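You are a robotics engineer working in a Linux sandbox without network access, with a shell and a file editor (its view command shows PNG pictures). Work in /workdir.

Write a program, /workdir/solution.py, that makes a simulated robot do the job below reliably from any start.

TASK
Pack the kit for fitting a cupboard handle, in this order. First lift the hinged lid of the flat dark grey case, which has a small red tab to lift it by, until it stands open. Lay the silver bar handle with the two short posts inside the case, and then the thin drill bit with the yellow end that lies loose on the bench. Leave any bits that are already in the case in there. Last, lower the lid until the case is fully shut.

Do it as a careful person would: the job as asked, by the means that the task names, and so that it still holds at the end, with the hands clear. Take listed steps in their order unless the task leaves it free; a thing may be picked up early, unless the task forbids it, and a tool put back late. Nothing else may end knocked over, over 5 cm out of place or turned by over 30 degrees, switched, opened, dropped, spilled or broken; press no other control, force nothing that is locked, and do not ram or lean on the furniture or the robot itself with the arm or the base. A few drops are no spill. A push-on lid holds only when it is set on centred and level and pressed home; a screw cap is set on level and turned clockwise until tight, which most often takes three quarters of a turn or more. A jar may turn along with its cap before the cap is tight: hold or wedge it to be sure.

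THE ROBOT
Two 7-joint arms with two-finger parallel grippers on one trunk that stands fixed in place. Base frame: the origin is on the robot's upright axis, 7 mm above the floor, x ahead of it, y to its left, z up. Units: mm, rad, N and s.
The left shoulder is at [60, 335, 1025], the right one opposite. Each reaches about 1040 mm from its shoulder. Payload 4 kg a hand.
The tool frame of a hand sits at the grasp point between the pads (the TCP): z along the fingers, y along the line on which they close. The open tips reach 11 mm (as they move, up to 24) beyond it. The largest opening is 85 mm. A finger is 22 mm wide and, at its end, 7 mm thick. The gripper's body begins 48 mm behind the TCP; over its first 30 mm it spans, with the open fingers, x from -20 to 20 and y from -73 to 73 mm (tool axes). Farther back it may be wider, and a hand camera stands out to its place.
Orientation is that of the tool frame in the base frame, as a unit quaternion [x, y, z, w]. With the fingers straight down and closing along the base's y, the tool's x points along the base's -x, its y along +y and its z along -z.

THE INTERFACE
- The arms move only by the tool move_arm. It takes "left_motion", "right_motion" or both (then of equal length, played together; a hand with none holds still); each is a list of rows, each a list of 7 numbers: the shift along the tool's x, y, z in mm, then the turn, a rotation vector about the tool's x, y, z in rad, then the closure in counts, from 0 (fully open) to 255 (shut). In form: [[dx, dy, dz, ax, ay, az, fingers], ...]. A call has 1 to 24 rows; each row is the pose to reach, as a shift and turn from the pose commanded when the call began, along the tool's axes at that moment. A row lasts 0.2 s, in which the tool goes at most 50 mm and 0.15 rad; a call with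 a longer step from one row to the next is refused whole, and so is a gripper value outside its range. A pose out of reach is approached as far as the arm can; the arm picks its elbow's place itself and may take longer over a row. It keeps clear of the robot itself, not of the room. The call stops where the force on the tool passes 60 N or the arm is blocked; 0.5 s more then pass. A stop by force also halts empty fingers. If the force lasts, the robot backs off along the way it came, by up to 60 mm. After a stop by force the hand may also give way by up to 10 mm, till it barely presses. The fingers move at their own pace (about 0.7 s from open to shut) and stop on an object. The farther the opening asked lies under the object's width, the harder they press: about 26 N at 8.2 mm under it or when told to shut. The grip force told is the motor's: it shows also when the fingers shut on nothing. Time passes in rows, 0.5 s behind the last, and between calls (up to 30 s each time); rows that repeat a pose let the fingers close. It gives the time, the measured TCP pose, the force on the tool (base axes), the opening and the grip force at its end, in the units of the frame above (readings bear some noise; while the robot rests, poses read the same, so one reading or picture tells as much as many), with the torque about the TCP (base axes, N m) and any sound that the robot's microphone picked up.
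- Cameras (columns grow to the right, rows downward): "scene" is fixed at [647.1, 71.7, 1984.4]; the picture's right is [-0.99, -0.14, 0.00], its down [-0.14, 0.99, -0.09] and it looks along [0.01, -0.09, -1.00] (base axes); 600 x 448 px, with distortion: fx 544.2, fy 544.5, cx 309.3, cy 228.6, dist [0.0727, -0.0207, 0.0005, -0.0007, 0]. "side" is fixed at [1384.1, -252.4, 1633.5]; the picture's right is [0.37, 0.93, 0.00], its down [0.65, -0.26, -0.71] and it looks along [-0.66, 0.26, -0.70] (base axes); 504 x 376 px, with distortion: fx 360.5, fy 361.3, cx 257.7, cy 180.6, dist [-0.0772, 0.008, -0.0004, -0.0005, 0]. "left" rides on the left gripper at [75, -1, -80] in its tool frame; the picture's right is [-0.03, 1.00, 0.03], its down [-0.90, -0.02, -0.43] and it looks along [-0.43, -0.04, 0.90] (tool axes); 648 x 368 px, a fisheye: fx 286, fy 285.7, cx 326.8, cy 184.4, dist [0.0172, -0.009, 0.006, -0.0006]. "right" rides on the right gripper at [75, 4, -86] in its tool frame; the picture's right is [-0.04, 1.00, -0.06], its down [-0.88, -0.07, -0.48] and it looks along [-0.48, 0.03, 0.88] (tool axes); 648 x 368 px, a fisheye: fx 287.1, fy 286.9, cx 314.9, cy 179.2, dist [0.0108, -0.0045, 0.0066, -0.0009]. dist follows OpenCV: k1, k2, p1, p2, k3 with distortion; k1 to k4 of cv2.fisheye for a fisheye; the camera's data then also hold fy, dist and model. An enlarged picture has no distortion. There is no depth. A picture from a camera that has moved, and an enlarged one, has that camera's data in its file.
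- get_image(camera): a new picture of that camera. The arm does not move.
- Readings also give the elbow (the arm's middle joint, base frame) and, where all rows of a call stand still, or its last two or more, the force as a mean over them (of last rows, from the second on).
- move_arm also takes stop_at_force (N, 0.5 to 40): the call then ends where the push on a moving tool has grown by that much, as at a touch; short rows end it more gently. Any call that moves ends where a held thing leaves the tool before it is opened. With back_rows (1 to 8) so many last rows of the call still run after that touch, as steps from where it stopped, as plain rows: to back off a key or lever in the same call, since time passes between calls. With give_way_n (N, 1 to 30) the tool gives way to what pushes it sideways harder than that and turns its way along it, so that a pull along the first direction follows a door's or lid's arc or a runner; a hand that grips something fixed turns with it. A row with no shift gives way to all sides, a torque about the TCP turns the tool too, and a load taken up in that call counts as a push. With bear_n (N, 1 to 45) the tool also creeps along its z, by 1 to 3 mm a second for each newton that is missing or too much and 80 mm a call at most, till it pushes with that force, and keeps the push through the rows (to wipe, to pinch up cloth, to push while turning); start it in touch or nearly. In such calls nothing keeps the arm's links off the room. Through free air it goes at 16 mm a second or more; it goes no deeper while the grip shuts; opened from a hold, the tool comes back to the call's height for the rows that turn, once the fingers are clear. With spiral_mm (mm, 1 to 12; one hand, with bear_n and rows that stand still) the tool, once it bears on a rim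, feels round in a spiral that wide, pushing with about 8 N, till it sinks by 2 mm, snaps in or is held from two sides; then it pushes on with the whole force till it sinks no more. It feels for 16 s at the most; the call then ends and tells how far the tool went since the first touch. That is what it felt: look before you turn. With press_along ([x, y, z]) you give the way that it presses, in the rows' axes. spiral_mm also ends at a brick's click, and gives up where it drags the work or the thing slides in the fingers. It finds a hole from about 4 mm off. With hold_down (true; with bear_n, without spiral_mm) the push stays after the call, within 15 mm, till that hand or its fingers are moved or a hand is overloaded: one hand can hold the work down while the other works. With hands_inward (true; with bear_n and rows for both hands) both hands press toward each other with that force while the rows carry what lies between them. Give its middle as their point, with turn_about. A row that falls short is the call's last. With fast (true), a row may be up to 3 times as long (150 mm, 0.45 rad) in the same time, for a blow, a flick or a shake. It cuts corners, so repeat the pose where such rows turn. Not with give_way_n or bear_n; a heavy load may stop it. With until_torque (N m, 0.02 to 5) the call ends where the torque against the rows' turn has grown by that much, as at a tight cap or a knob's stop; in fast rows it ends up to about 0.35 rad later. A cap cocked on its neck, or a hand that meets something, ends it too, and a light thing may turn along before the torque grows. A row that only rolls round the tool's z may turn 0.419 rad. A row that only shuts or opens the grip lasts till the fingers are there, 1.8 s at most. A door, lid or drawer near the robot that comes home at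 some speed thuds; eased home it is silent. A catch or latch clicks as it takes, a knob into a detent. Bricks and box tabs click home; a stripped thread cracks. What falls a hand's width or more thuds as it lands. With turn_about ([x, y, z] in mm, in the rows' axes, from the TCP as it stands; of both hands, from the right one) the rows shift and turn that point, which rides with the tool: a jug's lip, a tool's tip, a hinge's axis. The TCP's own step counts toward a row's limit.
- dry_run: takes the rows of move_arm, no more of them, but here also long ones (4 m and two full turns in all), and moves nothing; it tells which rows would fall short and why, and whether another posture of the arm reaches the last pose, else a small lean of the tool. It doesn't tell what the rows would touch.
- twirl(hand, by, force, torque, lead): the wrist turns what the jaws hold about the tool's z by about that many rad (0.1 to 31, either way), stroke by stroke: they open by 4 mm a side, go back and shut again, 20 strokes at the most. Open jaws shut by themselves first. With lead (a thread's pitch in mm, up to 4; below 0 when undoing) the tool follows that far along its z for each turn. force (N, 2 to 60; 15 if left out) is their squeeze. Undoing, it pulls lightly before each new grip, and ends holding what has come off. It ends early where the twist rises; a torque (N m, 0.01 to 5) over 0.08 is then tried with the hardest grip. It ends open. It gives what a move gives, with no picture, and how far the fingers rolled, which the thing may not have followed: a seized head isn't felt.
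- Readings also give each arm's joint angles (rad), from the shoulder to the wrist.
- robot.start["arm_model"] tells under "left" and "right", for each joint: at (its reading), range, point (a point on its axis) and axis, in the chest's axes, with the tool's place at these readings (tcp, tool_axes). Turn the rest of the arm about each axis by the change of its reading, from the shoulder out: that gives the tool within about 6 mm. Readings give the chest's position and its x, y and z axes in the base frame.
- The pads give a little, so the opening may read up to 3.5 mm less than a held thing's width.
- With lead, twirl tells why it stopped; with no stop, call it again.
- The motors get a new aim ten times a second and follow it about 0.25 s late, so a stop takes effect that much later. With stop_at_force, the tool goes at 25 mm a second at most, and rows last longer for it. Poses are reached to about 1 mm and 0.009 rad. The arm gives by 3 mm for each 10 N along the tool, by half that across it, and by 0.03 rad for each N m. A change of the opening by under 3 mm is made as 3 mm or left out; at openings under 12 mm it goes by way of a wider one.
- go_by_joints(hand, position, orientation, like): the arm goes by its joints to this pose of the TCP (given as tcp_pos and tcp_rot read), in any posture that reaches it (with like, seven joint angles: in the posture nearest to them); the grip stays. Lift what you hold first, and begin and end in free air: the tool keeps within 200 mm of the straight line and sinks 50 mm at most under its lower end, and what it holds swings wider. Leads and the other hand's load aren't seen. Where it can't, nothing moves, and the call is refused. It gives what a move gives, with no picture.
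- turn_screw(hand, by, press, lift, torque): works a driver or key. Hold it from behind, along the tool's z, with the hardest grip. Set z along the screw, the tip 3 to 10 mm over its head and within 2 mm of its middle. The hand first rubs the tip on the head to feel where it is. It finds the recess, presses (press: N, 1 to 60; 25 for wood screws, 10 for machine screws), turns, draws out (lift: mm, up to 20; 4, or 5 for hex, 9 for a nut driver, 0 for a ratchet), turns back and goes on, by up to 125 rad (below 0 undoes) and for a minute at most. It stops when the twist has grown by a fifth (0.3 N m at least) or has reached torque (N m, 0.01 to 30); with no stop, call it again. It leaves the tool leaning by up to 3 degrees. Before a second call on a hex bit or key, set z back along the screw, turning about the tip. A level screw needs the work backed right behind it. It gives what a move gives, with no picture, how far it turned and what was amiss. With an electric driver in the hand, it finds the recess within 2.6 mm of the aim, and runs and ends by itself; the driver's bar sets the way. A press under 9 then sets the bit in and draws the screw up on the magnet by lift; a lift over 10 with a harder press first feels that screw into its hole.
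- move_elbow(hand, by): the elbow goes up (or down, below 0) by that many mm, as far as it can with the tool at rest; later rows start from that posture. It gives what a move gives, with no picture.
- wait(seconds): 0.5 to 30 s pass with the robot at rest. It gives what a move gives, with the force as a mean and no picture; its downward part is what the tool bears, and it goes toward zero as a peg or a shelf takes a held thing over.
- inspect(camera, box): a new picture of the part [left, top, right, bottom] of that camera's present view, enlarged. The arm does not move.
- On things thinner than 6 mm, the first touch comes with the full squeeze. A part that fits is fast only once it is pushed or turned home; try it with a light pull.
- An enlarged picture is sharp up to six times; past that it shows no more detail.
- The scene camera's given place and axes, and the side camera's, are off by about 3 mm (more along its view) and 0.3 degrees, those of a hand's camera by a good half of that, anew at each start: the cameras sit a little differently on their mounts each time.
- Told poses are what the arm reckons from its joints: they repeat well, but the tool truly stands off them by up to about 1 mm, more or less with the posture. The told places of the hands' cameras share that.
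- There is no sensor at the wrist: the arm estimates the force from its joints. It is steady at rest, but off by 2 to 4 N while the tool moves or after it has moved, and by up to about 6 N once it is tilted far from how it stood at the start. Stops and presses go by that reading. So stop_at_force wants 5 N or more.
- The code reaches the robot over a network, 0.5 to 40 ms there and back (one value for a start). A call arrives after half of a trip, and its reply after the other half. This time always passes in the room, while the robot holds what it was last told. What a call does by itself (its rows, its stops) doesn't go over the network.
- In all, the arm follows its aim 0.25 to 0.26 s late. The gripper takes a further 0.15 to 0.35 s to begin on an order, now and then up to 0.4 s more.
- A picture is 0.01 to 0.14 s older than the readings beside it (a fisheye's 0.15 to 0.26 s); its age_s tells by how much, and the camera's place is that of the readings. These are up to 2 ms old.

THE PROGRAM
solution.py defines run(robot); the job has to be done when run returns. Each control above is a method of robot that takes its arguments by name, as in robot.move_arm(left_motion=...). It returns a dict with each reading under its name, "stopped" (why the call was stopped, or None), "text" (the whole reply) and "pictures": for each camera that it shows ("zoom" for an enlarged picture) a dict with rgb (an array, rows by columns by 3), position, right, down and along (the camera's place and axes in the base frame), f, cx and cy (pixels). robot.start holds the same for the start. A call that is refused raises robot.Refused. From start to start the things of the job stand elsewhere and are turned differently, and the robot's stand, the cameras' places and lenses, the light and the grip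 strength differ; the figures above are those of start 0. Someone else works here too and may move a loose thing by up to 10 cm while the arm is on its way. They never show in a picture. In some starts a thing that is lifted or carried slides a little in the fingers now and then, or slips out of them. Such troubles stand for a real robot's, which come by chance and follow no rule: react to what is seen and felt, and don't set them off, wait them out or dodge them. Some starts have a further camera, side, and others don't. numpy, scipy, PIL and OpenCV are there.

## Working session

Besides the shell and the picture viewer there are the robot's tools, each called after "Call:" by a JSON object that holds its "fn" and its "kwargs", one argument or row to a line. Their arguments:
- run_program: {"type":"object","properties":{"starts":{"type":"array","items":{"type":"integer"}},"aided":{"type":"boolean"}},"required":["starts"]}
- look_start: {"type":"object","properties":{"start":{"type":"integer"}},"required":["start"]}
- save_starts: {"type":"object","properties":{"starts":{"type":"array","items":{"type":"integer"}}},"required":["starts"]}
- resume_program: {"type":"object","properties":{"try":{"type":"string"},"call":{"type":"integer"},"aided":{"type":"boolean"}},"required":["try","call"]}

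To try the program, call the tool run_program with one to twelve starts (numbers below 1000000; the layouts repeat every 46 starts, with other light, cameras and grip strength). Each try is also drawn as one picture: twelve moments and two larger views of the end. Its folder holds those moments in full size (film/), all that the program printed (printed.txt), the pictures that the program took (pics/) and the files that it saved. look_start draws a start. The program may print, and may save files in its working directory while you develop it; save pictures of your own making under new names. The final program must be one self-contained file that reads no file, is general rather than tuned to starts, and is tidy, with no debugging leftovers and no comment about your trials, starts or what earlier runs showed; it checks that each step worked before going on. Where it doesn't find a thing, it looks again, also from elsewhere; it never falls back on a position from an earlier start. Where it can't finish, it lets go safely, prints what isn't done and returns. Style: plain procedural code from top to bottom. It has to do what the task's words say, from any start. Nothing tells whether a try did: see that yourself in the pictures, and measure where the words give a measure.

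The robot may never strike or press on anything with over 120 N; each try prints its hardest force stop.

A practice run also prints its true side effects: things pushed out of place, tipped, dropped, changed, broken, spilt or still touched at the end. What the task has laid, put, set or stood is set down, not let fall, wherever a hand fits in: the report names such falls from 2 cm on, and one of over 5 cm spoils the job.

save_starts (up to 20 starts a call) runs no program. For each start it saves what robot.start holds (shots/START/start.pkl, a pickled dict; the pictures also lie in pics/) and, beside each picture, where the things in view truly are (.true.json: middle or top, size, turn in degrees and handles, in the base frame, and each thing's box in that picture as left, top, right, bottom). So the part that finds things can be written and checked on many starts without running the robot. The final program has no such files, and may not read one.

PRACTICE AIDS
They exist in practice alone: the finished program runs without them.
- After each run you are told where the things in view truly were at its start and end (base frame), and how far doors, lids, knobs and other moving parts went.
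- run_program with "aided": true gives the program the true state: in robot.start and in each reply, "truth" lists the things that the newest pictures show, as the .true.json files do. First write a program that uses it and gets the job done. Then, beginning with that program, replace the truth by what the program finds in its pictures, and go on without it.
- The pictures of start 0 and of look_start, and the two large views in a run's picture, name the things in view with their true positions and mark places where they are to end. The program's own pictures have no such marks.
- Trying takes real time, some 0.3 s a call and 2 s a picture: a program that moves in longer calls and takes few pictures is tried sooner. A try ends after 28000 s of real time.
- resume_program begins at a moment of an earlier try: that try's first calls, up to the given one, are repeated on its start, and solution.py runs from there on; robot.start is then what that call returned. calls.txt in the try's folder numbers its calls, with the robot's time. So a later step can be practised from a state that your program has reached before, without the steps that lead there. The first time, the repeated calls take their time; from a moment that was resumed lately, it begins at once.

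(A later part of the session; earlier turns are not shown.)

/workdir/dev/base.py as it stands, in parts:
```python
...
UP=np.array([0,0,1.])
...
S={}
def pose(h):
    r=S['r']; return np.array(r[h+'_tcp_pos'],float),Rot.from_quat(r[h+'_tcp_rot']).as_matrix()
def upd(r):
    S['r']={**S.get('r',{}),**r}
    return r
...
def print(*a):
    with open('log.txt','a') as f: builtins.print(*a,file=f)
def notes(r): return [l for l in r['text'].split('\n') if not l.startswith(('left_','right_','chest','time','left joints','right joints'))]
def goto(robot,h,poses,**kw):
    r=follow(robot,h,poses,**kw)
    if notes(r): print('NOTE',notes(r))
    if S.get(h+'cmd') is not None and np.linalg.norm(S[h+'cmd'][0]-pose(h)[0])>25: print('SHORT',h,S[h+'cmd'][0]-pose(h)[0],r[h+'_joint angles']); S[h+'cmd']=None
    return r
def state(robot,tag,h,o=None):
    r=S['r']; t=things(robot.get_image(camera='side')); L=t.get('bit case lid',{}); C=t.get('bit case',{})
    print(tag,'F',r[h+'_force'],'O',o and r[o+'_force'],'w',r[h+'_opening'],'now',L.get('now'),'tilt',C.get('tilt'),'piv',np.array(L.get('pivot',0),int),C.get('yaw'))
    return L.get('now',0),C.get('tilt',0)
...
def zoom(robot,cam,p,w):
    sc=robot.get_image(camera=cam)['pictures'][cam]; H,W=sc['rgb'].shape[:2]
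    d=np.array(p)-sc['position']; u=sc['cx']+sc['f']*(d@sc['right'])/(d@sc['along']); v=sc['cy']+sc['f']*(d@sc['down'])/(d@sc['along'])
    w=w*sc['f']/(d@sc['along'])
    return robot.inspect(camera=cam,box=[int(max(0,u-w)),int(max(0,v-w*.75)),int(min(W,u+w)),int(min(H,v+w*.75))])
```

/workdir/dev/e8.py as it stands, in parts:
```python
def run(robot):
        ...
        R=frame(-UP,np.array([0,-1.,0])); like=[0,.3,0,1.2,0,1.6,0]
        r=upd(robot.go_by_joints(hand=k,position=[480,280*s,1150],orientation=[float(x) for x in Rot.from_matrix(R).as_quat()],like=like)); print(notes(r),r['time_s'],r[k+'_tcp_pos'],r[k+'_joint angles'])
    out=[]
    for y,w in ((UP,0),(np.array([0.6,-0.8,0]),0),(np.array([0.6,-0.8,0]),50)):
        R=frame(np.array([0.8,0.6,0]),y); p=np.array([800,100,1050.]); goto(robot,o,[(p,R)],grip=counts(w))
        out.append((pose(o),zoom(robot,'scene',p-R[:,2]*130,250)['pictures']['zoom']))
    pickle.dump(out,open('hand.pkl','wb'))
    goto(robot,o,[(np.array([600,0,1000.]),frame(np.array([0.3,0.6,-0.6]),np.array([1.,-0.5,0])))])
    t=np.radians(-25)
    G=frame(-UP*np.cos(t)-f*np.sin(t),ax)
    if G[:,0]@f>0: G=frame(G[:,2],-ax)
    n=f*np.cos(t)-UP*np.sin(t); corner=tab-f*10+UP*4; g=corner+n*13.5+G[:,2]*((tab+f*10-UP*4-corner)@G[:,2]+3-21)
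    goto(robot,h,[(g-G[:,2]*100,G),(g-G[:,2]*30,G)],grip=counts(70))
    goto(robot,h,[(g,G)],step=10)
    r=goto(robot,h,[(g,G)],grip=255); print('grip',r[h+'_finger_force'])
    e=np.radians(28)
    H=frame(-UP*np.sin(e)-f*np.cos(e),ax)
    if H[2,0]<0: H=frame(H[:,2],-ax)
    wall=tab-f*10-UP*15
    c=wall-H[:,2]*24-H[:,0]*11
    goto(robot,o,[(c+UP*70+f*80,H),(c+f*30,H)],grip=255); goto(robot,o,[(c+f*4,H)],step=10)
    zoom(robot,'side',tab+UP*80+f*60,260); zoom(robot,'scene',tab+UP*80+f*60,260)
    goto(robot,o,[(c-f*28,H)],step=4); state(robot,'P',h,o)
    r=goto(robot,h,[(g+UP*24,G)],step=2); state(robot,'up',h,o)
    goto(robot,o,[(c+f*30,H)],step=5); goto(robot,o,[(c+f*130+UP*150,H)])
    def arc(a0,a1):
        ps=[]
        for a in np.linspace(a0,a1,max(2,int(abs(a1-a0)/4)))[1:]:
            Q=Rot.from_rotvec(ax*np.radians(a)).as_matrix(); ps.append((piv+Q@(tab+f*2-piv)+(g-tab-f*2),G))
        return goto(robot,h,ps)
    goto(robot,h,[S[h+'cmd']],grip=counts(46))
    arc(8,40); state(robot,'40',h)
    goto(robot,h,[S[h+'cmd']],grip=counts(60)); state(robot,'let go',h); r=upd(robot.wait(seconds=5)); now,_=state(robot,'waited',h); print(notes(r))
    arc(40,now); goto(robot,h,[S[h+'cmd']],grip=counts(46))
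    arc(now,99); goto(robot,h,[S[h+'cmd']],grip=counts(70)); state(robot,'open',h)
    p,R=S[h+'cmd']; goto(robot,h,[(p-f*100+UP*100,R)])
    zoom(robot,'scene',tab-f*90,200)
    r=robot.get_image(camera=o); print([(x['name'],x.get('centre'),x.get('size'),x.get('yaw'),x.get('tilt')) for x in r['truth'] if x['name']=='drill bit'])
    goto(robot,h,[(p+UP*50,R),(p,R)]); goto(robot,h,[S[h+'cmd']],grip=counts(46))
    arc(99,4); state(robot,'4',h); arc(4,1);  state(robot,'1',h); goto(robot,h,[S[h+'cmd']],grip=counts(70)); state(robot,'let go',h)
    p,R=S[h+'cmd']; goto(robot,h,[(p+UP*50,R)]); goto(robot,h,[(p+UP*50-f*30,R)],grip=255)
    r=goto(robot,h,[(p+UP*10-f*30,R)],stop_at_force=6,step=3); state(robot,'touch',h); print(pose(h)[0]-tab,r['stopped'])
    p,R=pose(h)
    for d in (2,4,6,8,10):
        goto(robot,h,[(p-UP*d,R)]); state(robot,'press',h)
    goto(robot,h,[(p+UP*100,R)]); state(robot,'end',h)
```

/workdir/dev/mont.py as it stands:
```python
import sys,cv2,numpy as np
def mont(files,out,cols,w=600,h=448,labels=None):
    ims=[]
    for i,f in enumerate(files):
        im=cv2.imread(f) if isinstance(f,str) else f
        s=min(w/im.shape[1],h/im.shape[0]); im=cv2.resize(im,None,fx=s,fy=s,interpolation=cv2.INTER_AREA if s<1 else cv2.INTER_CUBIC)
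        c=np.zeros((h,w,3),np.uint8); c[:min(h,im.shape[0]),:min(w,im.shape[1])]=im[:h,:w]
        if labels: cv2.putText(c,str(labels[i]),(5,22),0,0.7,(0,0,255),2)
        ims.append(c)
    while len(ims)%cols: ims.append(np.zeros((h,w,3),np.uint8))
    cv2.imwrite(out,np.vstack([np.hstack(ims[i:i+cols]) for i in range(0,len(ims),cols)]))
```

```bash
cd /workdir/runs && for d in 013*; do echo == $d; cut -c1-200 $d/log.txt | tail -n +3 | sed 's/O None//'; done; cd ../dev; python3 -c "
from mont import mont
import glob,pickle,numpy as np,cv2
fs=sorted(glob.glob('../runs/013*136/pics/*zoom.png'))[-3:][::2]+sorted(glob.glob('../runs/013*109/pics/*zoom.png'))[-1:]
ims=[]
for k,((p,R),c) in enumerate(pickle.load(open(glob.glob('../runs/013*136/hand.pkl')[0],'rb'))):
    zz,aa=np.meshgrid(np.arange(600)/2-260,np.arange(448)/2-112)
    P=p+zz[...,None]*R[:,2]+aa[...,None]*R[:,0 if k==0 else 1]-c['position']
    u=c['cx']+c['f']*(P@c['right'])/(P@c['along']); v=c['cy']+c['f']*(P@c['down'])/(P@c['along'])
    im=cv2.remap(c['rgb'][...,::-1].copy(),u.astype('f4'),v.astype('f4'),cv2.INTER_CUBIC)
    im=(255*(im/255.)**0.7).astype('u1'); ov=im.copy()
    for z in range(-260,41,20): cv2.line(ov,((z+260)*2,0),((z+260)*2,447),(255,0,0) if z else (0,0,255),1); cv2.putText(im,str(z),((z+260)*2,440),0,.35,(0,0,0))
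    for a in range(-100,101,20): cv2.line(ov,(0,(a+112)*2),(599,(a+112)*2),(255,0,0) if a else (0,0,255),1); cv2.putText(im,str(a),(570,(a+112)*2),0,.35,(0,0,0))
    ims.append(cv2.addWeighted(im,.75,ov,.25,0))
mont(ims+fs,'m0.png',3)
"
```

```text
== 013_start109
NOTE ['the right upper arm leant on something, up to 30 N']
NOTE ['the right upper arm leant on something, up to 29 N']
NOTE ['the right upper arm leant on something, up to 29 N']
grip 22.7
P F [7.3, 16.2, 6.6] O [-8.8, -20.3, 0.8] w 50.0 now -0.0 tilt 0 piv [647 176 885] -14.0
up F [8.3, 13.6, -13.1] O [-9.0, -15.2, 7.3] w 50.0 now 0.1 tilt 2 piv [648 180 885] -14.0
40 F [1.9, -1.9, -3.8]  w 50.0 now 0.0 tilt 41 piv [640 164 873] -14.0
let go F [0.7, -1.6, -1.8]  w 60.9 now -0.0 tilt 0 piv [636 145 885] -14.0
waited F [0.8, -1.6, -1.7]  w 60.9 now -0.0 tilt 0 piv [636 145 885] -14.0
[]
STOPPED stopped in row 1 (left hand): the held thing left the tool; the commanded pose is now the measured one
NOTE ['stopped in row 1 (left hand): the held thing left the tool; the commanded pose is now the measured one']
open F [1.5, -1.3, 0.1]  w 70.3 now -0.0 tilt 0 piv [636 145 885] -14.0
NOTE ['left hand out of reach, approached as far as the arm can: row 3 (row 3: joint 6 at its end (1 is at the shoulder); short by 36.0 mm and 0.0 rad)']
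SHORT left [13.90296349 48.34646202 51.86905708] [-0.077, 0.953, -0.262, 0.206, -0.246, 2.054, -1.513]
[('drill bit', [526.0, -178.0, 849.0], [120.0, 16.0, 16.0], 82.0, 0)]
4 F [0.8, 0.9, 6.1]  w 46.8 now -0.0 tilt 0 piv [636 145 885] -14.0
1 F [-2.3, 3.4, 19.3]  w 42.4 now -0.0 tilt 0 piv [637 144 885] -14.0
let go F [1.5, -0.2, -0.2]  w 69.9 now -0.0 tilt 0 piv [637 144 885] -14.0
STOPPED stopped in row 14 (left hand): the force on the tool changed by as much as was asked; the commanded pose now lies on the row's line, as far along as the tool got
NOTE ["stopped in row 14 (left hand): the force on the tool changed by as much as was asked; the commanded pose now lies on the row's line, as far along as the tool got"]
touch F [0.6, -1.2, 0.1]  w 0.0 now -0.0 tilt 0 piv [637 144 885] -14.0
[ 8.2 27.6 30.1] stopped in row 14 (left hand): the force on the tool changed by as much as was asked; the commanded pose now lies on the row's line, as far along as the tool got
press F [-0.1, -1.2, 2.4]  w 0.0 now -0.0 tilt 0 piv [637 144 885] -14.0
press F [-1.2, -0.8, 5.2]  w 0.0 now -0.0 tilt 0 piv [637 144 885] -14.0
press F [-2.1, -0.1, 8.2]  w 0.0 now -0.0 tilt 0 piv [637 144 885] -14.0
press F [-3.0, 0.5, 10.7]  w 0.0 now -0.0 tilt 0 piv [637 144 885] -14.0
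press F [-3.7, 1.1, 13.5]  w 0.0 now -0.0 tilt 0 piv [637 144 885] -14.0
end F [1.0, -1.7, -1.3]  w 0.0 now -0.0 tilt 0 piv [637 144 885] -14.0
== 013_start136
grip 40.4
P F [-0.8, 13.6, -0.5] O [-1.8, -19.2, 3.3] w 49.9 now 0.0 tilt 0 piv [581 380 895] 9.0
up F [0.2, 16.1, -14.8] O [-2.1, -16.9, 10.1] w 49.9 now 0.2 tilt 4 piv [579 382 895] 9.0
40 F [0.0, -1.1, -5.1]  w 49.9 now 0.0 tilt 46 piv [581 358 881] 8.0
let go F [-0.5, -1.4, -0.8]  w 60.1 now -0.0 tilt 0 piv [585 332 895] 8.0
waited F [-0.5, -1.4, -0.9]  w 60.1 now -0.0 tilt 0 piv [585 332 895] 8.0
[]
STOPPED stopped in row 1 (left hand): the held thing left the tool; the commanded pose is now the measured one
NOTE ['stopped in row 1 (left hand): the held thing left the tool; the commanded pose is now the measured one']
open F [-0.7, -2.8, -0.3]  w 69.8 now -0.0 tilt 0 piv [586 332 895] 8.0
[('drill bit', [599.0, -98.0, 859.0], [120.0, 16.0, 16.0], -8.0, 0)]
4 F [-2.6, 0.2, 8.2]  w 46.4 now -0.0 tilt 0 piv [586 332 895] 8.0
1 F [-6.6, 2.1, 22.5]  w 44.1 now -0.0 tilt 0 piv [586 332 895] 8.0
let go F [-0.9, -0.7, 0.4]  w 70.6 now -0.0 tilt 0 piv [586 332 895] 8.0
STOPPED stopped in row 14 (left hand): the force on the tool changed by as much as was asked; the commanded pose now lies on the row's line, as far along as the tool got
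NOTE ["stopped in row 14 (left hand): the force on the tool changed by as much as was asked; the commanded pose now lies on the row's line, as far along as the tool got"]
touch F [-1.4, -0.1, 1.8]  w 0.0 now -0.0 tilt 0 piv [586 332 895] 8.0
[-3.8 28.6 30.1] stopped in row 14 (left hand): the force on the tool changed by as much as was asked; the commanded pose now lies on the row's line, as far along as the tool got
press F [-2.0, -0.1, 4.5]  w 0.0 now -0.0 tilt 0 piv [586 332 895] 8.0
press F [-3.0, 0.2, 7.7]  w 0.0 now -0.0 tilt 0 piv [586 332 895] 8.0
press F [-3.9, 0.5, 10.8]  w 0.0 now -0.0 tilt 0 piv [586 332 895] 8.0
press F [-4.8, 0.7, 14.0]  w 0.0 now -0.0 tilt 0 piv [586 332 895] 8.0
press F [-5.7, 1.0, 17.0]  w 0.0 now -0.0 tilt 0 piv [586 332 895] 8.0
end F [-0.2, -1.5, -1.0]  w 0.0 now -0.0 tilt 0 piv [586 332 895] 8.0
```

View /workdir/dev/m0.png

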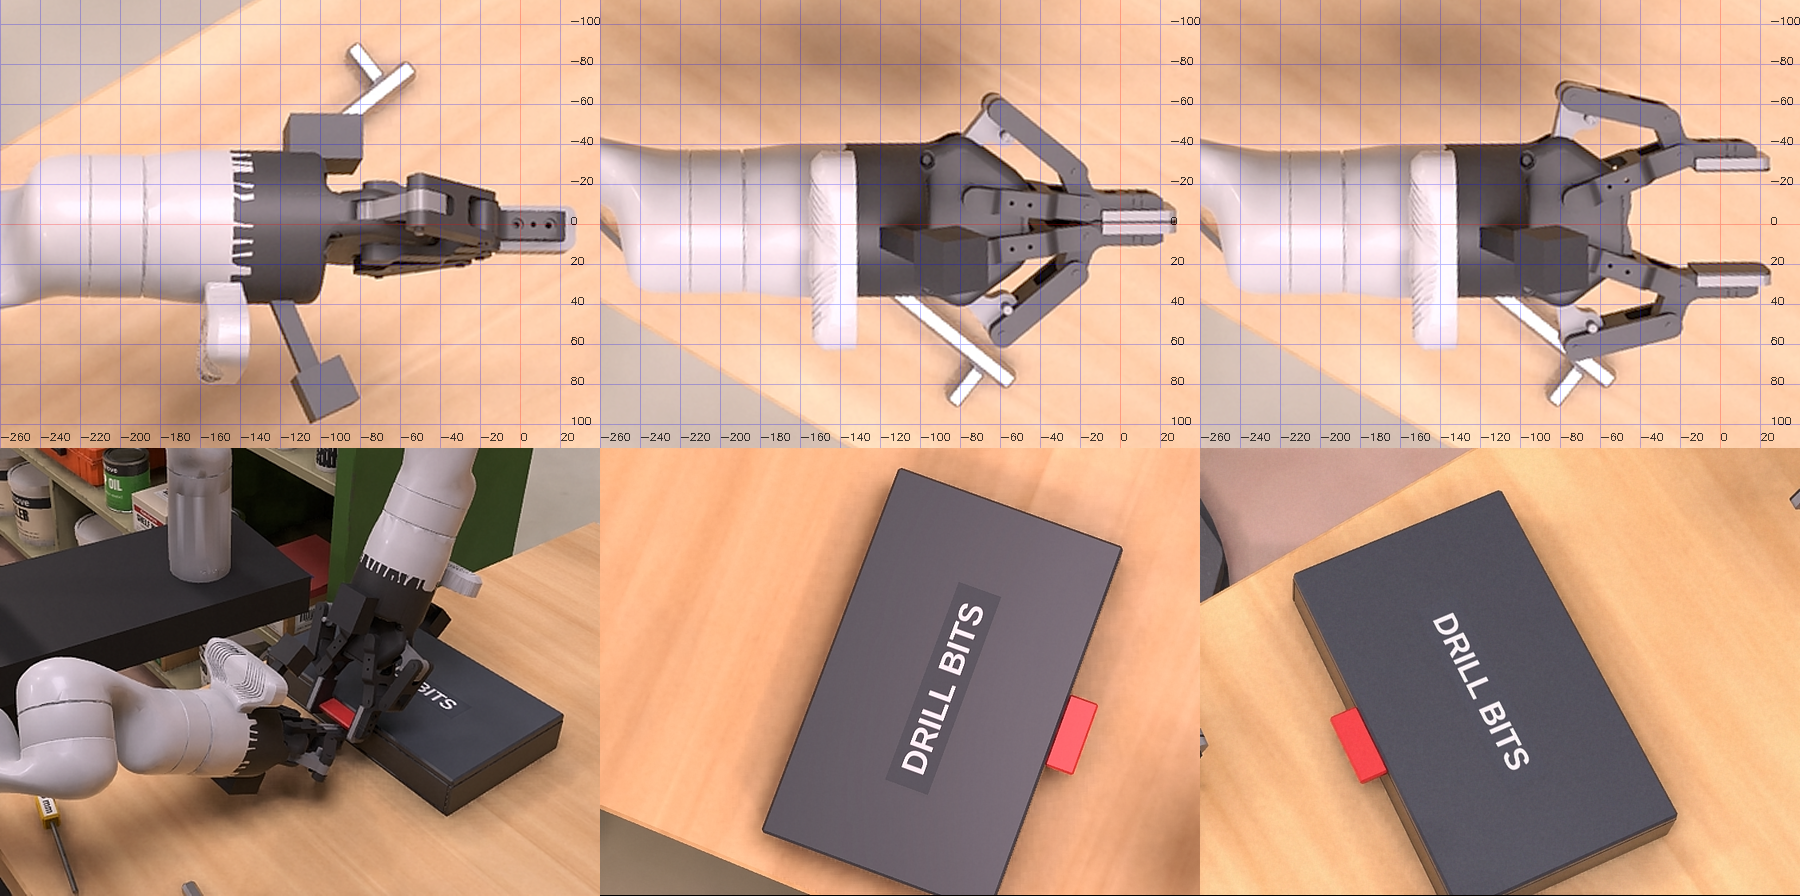

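```bash
cd /workdir && python3 - <<'E'
import re
s=open('dev/e8.py').read()
a=s.index("    out=[]"); b=s.index("    t=np.radians(-25)")
s=s[:a]+s[b:]
a=s.index("    zoom(robot,'side'"); b=s.index("    goto(robot,o,[(c+f*30,H)],step=5)")
s=s[:a]+"""    A0,B0=F(h),F(o); pa,pb=pose(h)[0],pose(o)[0]; ca,cb=g.copy(),c+f*4
    for k in range(30):
        lift=-(F(h)-A0)[2]; push=(F(o)-B0)@f; rise=(pose(h)[0]-pa)[2]; back=(pose(h)[0]-pa)@-f
        print('lift %.1f push %.1f D %.1f rise %.1f brise %.1f back %.1f | cmd up %.1f out %.1f in %.1f'%(lift,push,(F(o)-B0)[2],rise,(pose(o)[0]-pb)[2],back,(ca-g)[2],(ca-g)@f,(c-cb)@f))
        if rise>14 and lift<6: break
        gap=np.clip((max(18,10+lift)-push)*0.5,-2,5)
        da=f*gap*0.7+UP*(3 if push>12 and rise<15 else 0); db=-f*gap*1.3
        if rise>=10 and lift>=6: da=da+f*2; db=db-f*2
        r=upd(robot.move_arm(left_motion=[[*map(float,G.T@da),0,0,0,255]],right_motion=[[*map(float,H.T@db),0,0,0,255]]))
        ca=ca+da; cb=cb+db
        if notes(r): print(notes(r))
        if r['stopped']: return
    S[h+'cmd']=(ca,G); S[o+'cmd']=(cb,H); state(robot,'up',h,o)
    r=upd(robot.move_arm(left_motion=[[*map(float,G.T@(g+UP*24-ca)*k/5),0,0,0,255] for k in range(1,6)],right_motion=[[*map(float,H.T@(c+f*5-cb)*k/5),0,0,0,255] for k in range(1,6)]))
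    S[h+'cmd']=(g+UP*24,G); S[o+'cmd']=(c+f*5,H)
"""+s[b:]
s=s.replace("goto(robot,h,[(p-f*100+UP*100,R)])","goto(robot,h,[(p+UP*50,R),(p+UP*50+np.array([-200,0,0]),R)])").replace("p+UP*10-f*30","p-UP*10-f*30").replace("(2,4,6,8,10)","(3,6,9,12,15,18)").replace("r=robot.get_image(camera=o); print(","r=robot.get_image(camera='scene'); print(")
open('dev/e9.py','w').write(s)
E
cat dev/base.py dev/e9.py > solution.py
```

```text
(no output)
```

Call:
{"fn": "run_program", "kwargs": {
  "starts": [136,85],
  "aided": true
}}

```text
start 136: the program ran to its end; ended at 83 s after 62 calls; force stops 0; side effects: none; picture: runs/014_start136/film.png
truly, at the start (base frame, mm): bit case lid middle [592.0, 285.0, 891.0], turned to -0.0 degrees (shut 0.0, open 100.0); bar handle middle [781.0, -37.0, 857.0], turned 178.0 degrees; bit case top [592.0, 286.0, 855.0], turned 8.0 degrees; drill bit middle [599.0, -98.0, 859.0], turned -8.0 degrees; bit case middle [592.0, 286.0, 869.0], turned 8.0 degrees
truly, at the end (base frame, mm): bit case lid middle [593.0, 283.0, 891.0], turned to -0.0 degrees (shut 0.0, open 100.0); bar handle middle [781.0, -37.0, 857.0], turned 178.0 degrees; bit case top [593.0, 284.0, 855.0], turned 8.0 degrees; drill bit middle [599.0, -98.0, 859.0], turned -8.0 degrees; drill bit middle [606.0, 269.0, 862.0], turned 8.0 degrees; bit case middle [593.0, 284.0, 869.0], turned 8.0 degrees; drill bit middle [581.0, 300.0, 862.0], turned 8.0 degrees; drill bit middle [596.0, 337.0, 862.0], turned 8.0 degrees
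truly, parts that move: bit case lid turns from 0 (shut) to 100 (open) degrees: -0 at the start, -0 to 100 on the way, -0 at the end

start 85: the program ran to its end; ended at 97 s after 83 calls; force stops 0; side effects: bit case tipped; bit case was pushed out of place; bit was pushed out of place; bit was pushed out of place; picture: runs/014_start85/film.png
truly, at the start (base frame, mm): bit case lid middle [540.0, 408.0, 890.0], turned to -0.0 degrees (shut 0.0, open 100.0); bar handle middle [770.0, 84.0, 856.0], turned -87.0 degrees; bit case top [540.0, 410.0, 854.0], turned -16.0 degrees; drill bit middle [565.0, -158.0, 858.0], turned 4.0 degrees; bit case middle [540.0, 410.0, 868.0], turned -16.0 degrees
truly, at the end (base frame, mm): bit case lid middle [583.0, 550.0, 932.0], turned to 0.0 degrees (shut 0.0, open 100.0); bar handle middle [770.0, 84.0, 856.0], turned -87.0 degrees; bit case top [573.0, 516.0, 930.0], turned -16.0 degrees; drill bit middle [565.0, -158.0, 858.0], turned 4.0 degrees; bit case middle [577.0, 529.0, 930.0], turned -16.0 degrees; try square middle [826.0, 542.0, 856.0], turned -27.0 degrees
truly, parts that move: bit case lid turns from 0 (shut) to 100 (open) degrees: -0 at the start, -0 to 0.1 on the way, 0 at the end
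```

```bash
cd /workdir/runs && for d in 014*; do echo == $d; cut -c1-330 $d/log.txt | tail -n +3 | sed 's/O None//' | grep -v 'force on the tool changed'; done; cd ../dev; python3 -c "
from mont import mont
import glob
fs=sorted(glob.glob('../runs/014*/pics/*zoom.png'))
mont(fs,'m0.png',2)
"
```

```text
== 014_start136
grip 40.6
lift -0.0 push 0.0 D 0.0 rise 0.0 brise 0.0 back 0.0 | cmd up 0.0 out 0.0 in -4.0
lift -0.2 push 0.1 D 0.7 rise -0.3 brise 0.3 back -2.7 | cmd up 0.0 out 3.5 in 2.5
lift -0.1 push 7.2 D 1.9 rise -0.2 brise 0.3 back -1.8 | cmd up 0.0 out 7.0 in 9.0
lift -0.0 push 14.6 D 4.4 rise -0.2 brise 0.3 back 0.2 | cmd up 0.0 out 10.5 in 15.5
lift 2.7 push 16.3 D 4.3 rise 0.2 brise 0.3 back 0.6 | cmd up 3.0 out 11.7 in 17.7
lift 5.8 push 16.7 D 3.5 rise 0.4 brise 0.4 back 2.0 | cmd up 6.0 out 12.3 in 18.9
lift 10.8 push 18.5 D 5.2 rise 2.2 brise 2.3 back 2.3 | cmd up 9.0 out 12.8 in 19.7
lift 12.6 push 20.2 D 8.0 rise 3.7 brise 3.3 back 3.0 | cmd up 12.0 out 13.6 in 21.2
lift 15.0 push 20.7 D 8.5 rise 5.7 brise 4.9 back 3.7 | cmd up 15.0 out 14.4 in 22.8
lift 2.1 push 23.3 D 2.8 rise 17.7 brise -1.0 back 1.0 | cmd up 18.0 out 15.9 in 25.6
up F [0.6, 21.4, -2.0] O [-3.4, -25.8, 4.5] w 49.9 now 6.0 tilt 2 piv [583 369 901] 10.0
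40 F [-0.5, -2.0, -0.3]  w 49.9 now 40.7 tilt 0 piv [580 368 895] 8.0
let go F [-0.5, -1.7, -1.2]  w 60.1 now 2.6 tilt 0 piv [580 368 895] 8.0
waited F [-0.6, -1.7, -1.2]  w 60.1 now 2.6 tilt 0 piv [580 368 895] 8.0
[]
open F [-0.2, -2.9, 0.0]  w 69.8 now 100.0 tilt 0 piv [578 372 895] 9.0
[('drill bit', [599.0, -98.0, 859.0], [120.0, 16.0, 16.0], -8.0, 0), ('drill bit', [604.0, 277.0, 862.0], [120.0, 16.0, 16.0], 8.0, 3), ('drill bit', [579.0, 307.0, 862.0], [120.0, 16.0, 16.0], 9.0, 2), ('drill bit', [593.0, 344.0, 862.0], [120.0, 16.0, 16.0], 8.0, 1)]
4 F [-1.9, -0.1, 1.3]  w 49.9 now 3.7 tilt 0 piv [581 364 895] 8.0
1 F [-1.8, 0.5, 6.2]  w 49.9 now 2.0 tilt 0 piv [581 364 895] 8.0
let go F [-0.1, -1.2, 2.1]  w 71.0 now 2.6 tilt 0 piv [581 364 895] 8.0
touch F [-0.7, -0.1, 2.3]  w 0.0 now 2.4 tilt 0 piv [581 364 895] 8.0
press F [-1.7, -0.1, 5.9]  w 0.0 now 2.2 tilt 0 piv [581 364 895] 8.0
press F [-2.5, 0.1, 9.5]  w 0.0 now 2.0 tilt 0 piv [581 364 895] 8.0
press F [-3.9, 0.3, 13.5]  w 0.0 now 1.7 tilt 0 piv [581 364 895] 8.0
NOTE ['heard: click']
press F [-4.5, 0.5, 13.0]  w 0.0 now 0.3 tilt 0 piv [581 364 895] 8.0
press F [-5.8, 0.4, 17.0]  w 0.0 now -0.0 tilt 0 piv [581 364 895] 8.0
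press F [-6.1, -0.3, 21.0]  w 0.0 now -0.0 tilt 0 piv [581 364 895] 8.0
end F [-1.4, -1.6, -0.3]  w 0.0 now -0.0 tilt 0 piv [581 364 895] 8.0
== 014_start85
grip 24.4
lift -0.0 push 0.0 D 0.0 rise 0.0 brise 0.0 back 0.0 | cmd up 0.0 out 0.0 in -4.0
lift 0.3 push 2.7 D 0.0 rise -0.3 brise 0.2 back -1.3 | cmd up 0.0 out 3.5 in 2.5
lift 1.2 push 13.2 D 1.8 rise -0.2 brise 0.1 back 0.6 | cmd up 0.0 out 7.0 in 9.0
lift 7.1 push 17.9 D 2.8 rise 0.1 brise -0.1 back 2.3 | cmd up 3.0 out 8.7 in 12.1
lift 9.9 push 18.8 D 4.0 rise 2.0 brise 1.6 back 2.8 | cmd up 6.0 out 8.7 in 12.2
lift 12.5 push 18.9 D 5.9 rise 4.4 brise 3.4 back 3.1 | cmd up 9.0 out 9.1 in 12.9
lift 9.0 push 18.6 D 5.3 rise 8.6 brise 1.7 back -0.2 | cmd up 12.0 out 10.4 in 15.3
lift 10.7 push 16.9 D 6.2 rise 10.6 brise 3.2 back 0.3 | cmd up 15.0 out 10.5 in 15.5
lift 13.0 push 22.6 D 8.5 rise 12.3 brise 4.7 back 1.9 | cmd up 18.0 out 13.8 in 19.9
lift 15.4 push 25.7 D 12.1 rise 14.6 brise 6.7 back 2.8 | cmd up 21.0 out 15.9 in 22.2
lift 15.1 push 29.7 D 12.4 rise 15.9 brise 7.8 back 3.9 | cmd up 24.0 out 17.8 in 24.0
lift 15.3 push 29.3 D 12.1 rise 16.1 brise 7.9 back 4.1 | cmd up 24.0 out 18.4 in 23.4
lift 14.6 push 28.8 D 11.0 rise 15.9 brise 7.7 back 3.5 | cmd up 24.0 out 19.0 in 22.8
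lift 13.9 push 30.2 D 12.0 rise 16.0 brise 7.6 back 3.4 | cmd up 24.0 out 19.6 in 22.2
lift 15.0 push 28.9 D 12.4 rise 15.7 brise 7.7 back 1.9 | cmd up 24.0 out 20.2 in 21.6
lift 14.7 push 29.9 D 11.6 rise 15.7 brise 7.7 back 1.5 | cmd up 24.0 out 20.9 in 21.1
lift 15.1 push 29.5 D 11.9 rise 15.9 brise 7.8 back 1.4 | cmd up 24.0 out 21.5 in 20.5
lift 14.9 push 28.6 D 12.0 rise 16.2 brise 7.9 back 0.2 | cmd up 24.0 out 22.1 in 19.9
lift 15.0 push 28.4 D 11.9 rise 16.2 brise 7.9 back 0.2 | cmd up 24.0 out 22.8 in 19.4
lift 15.8 push 28.5 D 12.3 rise 16.0 brise 7.6 back -0.2 | cmd up 24.0 out 23.6 in 19.2
lift 15.1 push 30.1 D 12.2 rise 15.5 brise 7.2 back -0.7 | cmd up 24.0 out 24.6 in 19.4
lift 15.3 push 29.8 D 12.3 rise 15.7 brise 7.3 back -1.1 | cmd up 24.0 out 25.2 in 18.8
lift 15.2 push 30.7 D 12.1 rise 15.6 brise 7.5 back -1.5 | cmd up 24.0 out 25.8 in 18.2
lift 14.4 push 30.6 D 11.8 rise 15.5 brise 7.3 back -2.3 | cmd up 24.0 out 26.4 in 17.6
lift 14.6 push 29.6 D 10.9 rise 15.6 brise 7.4 back -3.4 | cmd up 24.0 out 27.0 in 17.0
lift 14.7 push 30.5 D 10.9 rise 15.6 brise 7.5 back -3.6 | cmd up 24.0 out 27.6 in 16.4
lift 15.5 push 29.3 D 11.6 rise 15.8 brise 7.3 back -4.4 | cmd up 24.0 out 28.2 in 15.8
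lift 15.0 push 29.4 D 11.1 rise 15.8 brise 7.2 back -4.5 | cmd up 24.0 out 28.9 in 15.4
lift 15.1 push 29.0 D 10.2 rise 15.4 brise 7.4 back -5.5 | cmd up 24.0 out 29.5 in 14.8
lift 15.2 push 29.4 D 10.3 rise 15.4 brise 7.4 back -5.5 | cmd up 24.0 out 30.1 in 14.2
up F [11.8, 29.7, -13.9] O [-8.0, -29.0, 15.7] w 50.2 now 0.1 tilt 3 piv [563 489 894] -15.0
40 F [0.3, -1.8, -1.1]  w 50.2 now 0.0 tilt 40 piv [564 496 883] -15.0
let go F [1.4, -0.9, 1.6]  w 60.4 now -0.0 tilt 0 piv [559 477 894] -15.0
waited F [1.4, -0.9, 1.6]  w 60.4 now -0.0 tilt 0 piv [559 477 894] -15.0
[]
open F [-0.6, -0.1, 2.3]  w 70.3 now -0.0 tilt 88 piv [584 554 851] -16.0
NOTE ['left hand out of reach, approached as far as the arm can: row 1 (row 1: joint 6 at its end (1 is at the shoulder); short by 14.0 mm and 0.0 rad)']
SHORT left [-1.99733826e+02 -6.91256574e-02  4.02402360e+01] [-0.616, 0.887, -0.452, 0.48, -0.026, 2.065, -1.028]
[('drill bit', [565.0, -158.0, 858.0], [120.0, 16.0, 16.0], 4.0, 0)]
NOTE ['left hand out of reach, approached as far as the arm can: row 1 (row 1: joint 6 at its end (1 is at the shoulder); short by 17.0 mm and 0.0 rad)']
4 F [0.0, 0.2, 0.2]  w 46.5 now 0.0 tilt 90 piv [584 554 849] -16.0
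1 F [0.9, 1.0, 1.4]  w 46.5 now 0.0 tilt 90 piv [584 554 849] -16.0
let go F [0.6, 0.4, 0.6]  w 70.3 now 0.0 tilt 90 piv [584 554 849] -16.0
touch F [2.3, -1.4, 4.9]  w 0.0 now 0.0 tilt 90 piv [584 554 849] -16.0
[ 9.  26.3 16.2] None
press F [-0.1, -1.1, 2.7]  w 0.0 now 0.0 tilt 90 piv [584 554 849] -16.0
press F [0.3, -0.2, 2.6]  w 0.0 now 0.0 tilt 90 piv [584 554 849] -16.0
press F [0.4, -0.2, 3.0]  w 0.0 now 0.0 tilt 90 piv [584 554 849] -16.0
press F [0.8, 0.0, 3.0]  w 0.0 now 0.0 tilt 90 piv [584 554 849] -16.0
press F [0.3, 1.4, 3.2]  w 0.0 now 0.0 tilt 90 piv [584 554 849] -16.0
press F [0.1, 1.5, 3.5]  w 0.0 now 0.0 tilt 90 piv [584 554 849] -16.0
end F [1.2, -0.1, 1.2]  w 0.0 now 0.0 tilt 90 piv [584 554 849] -16.0
```

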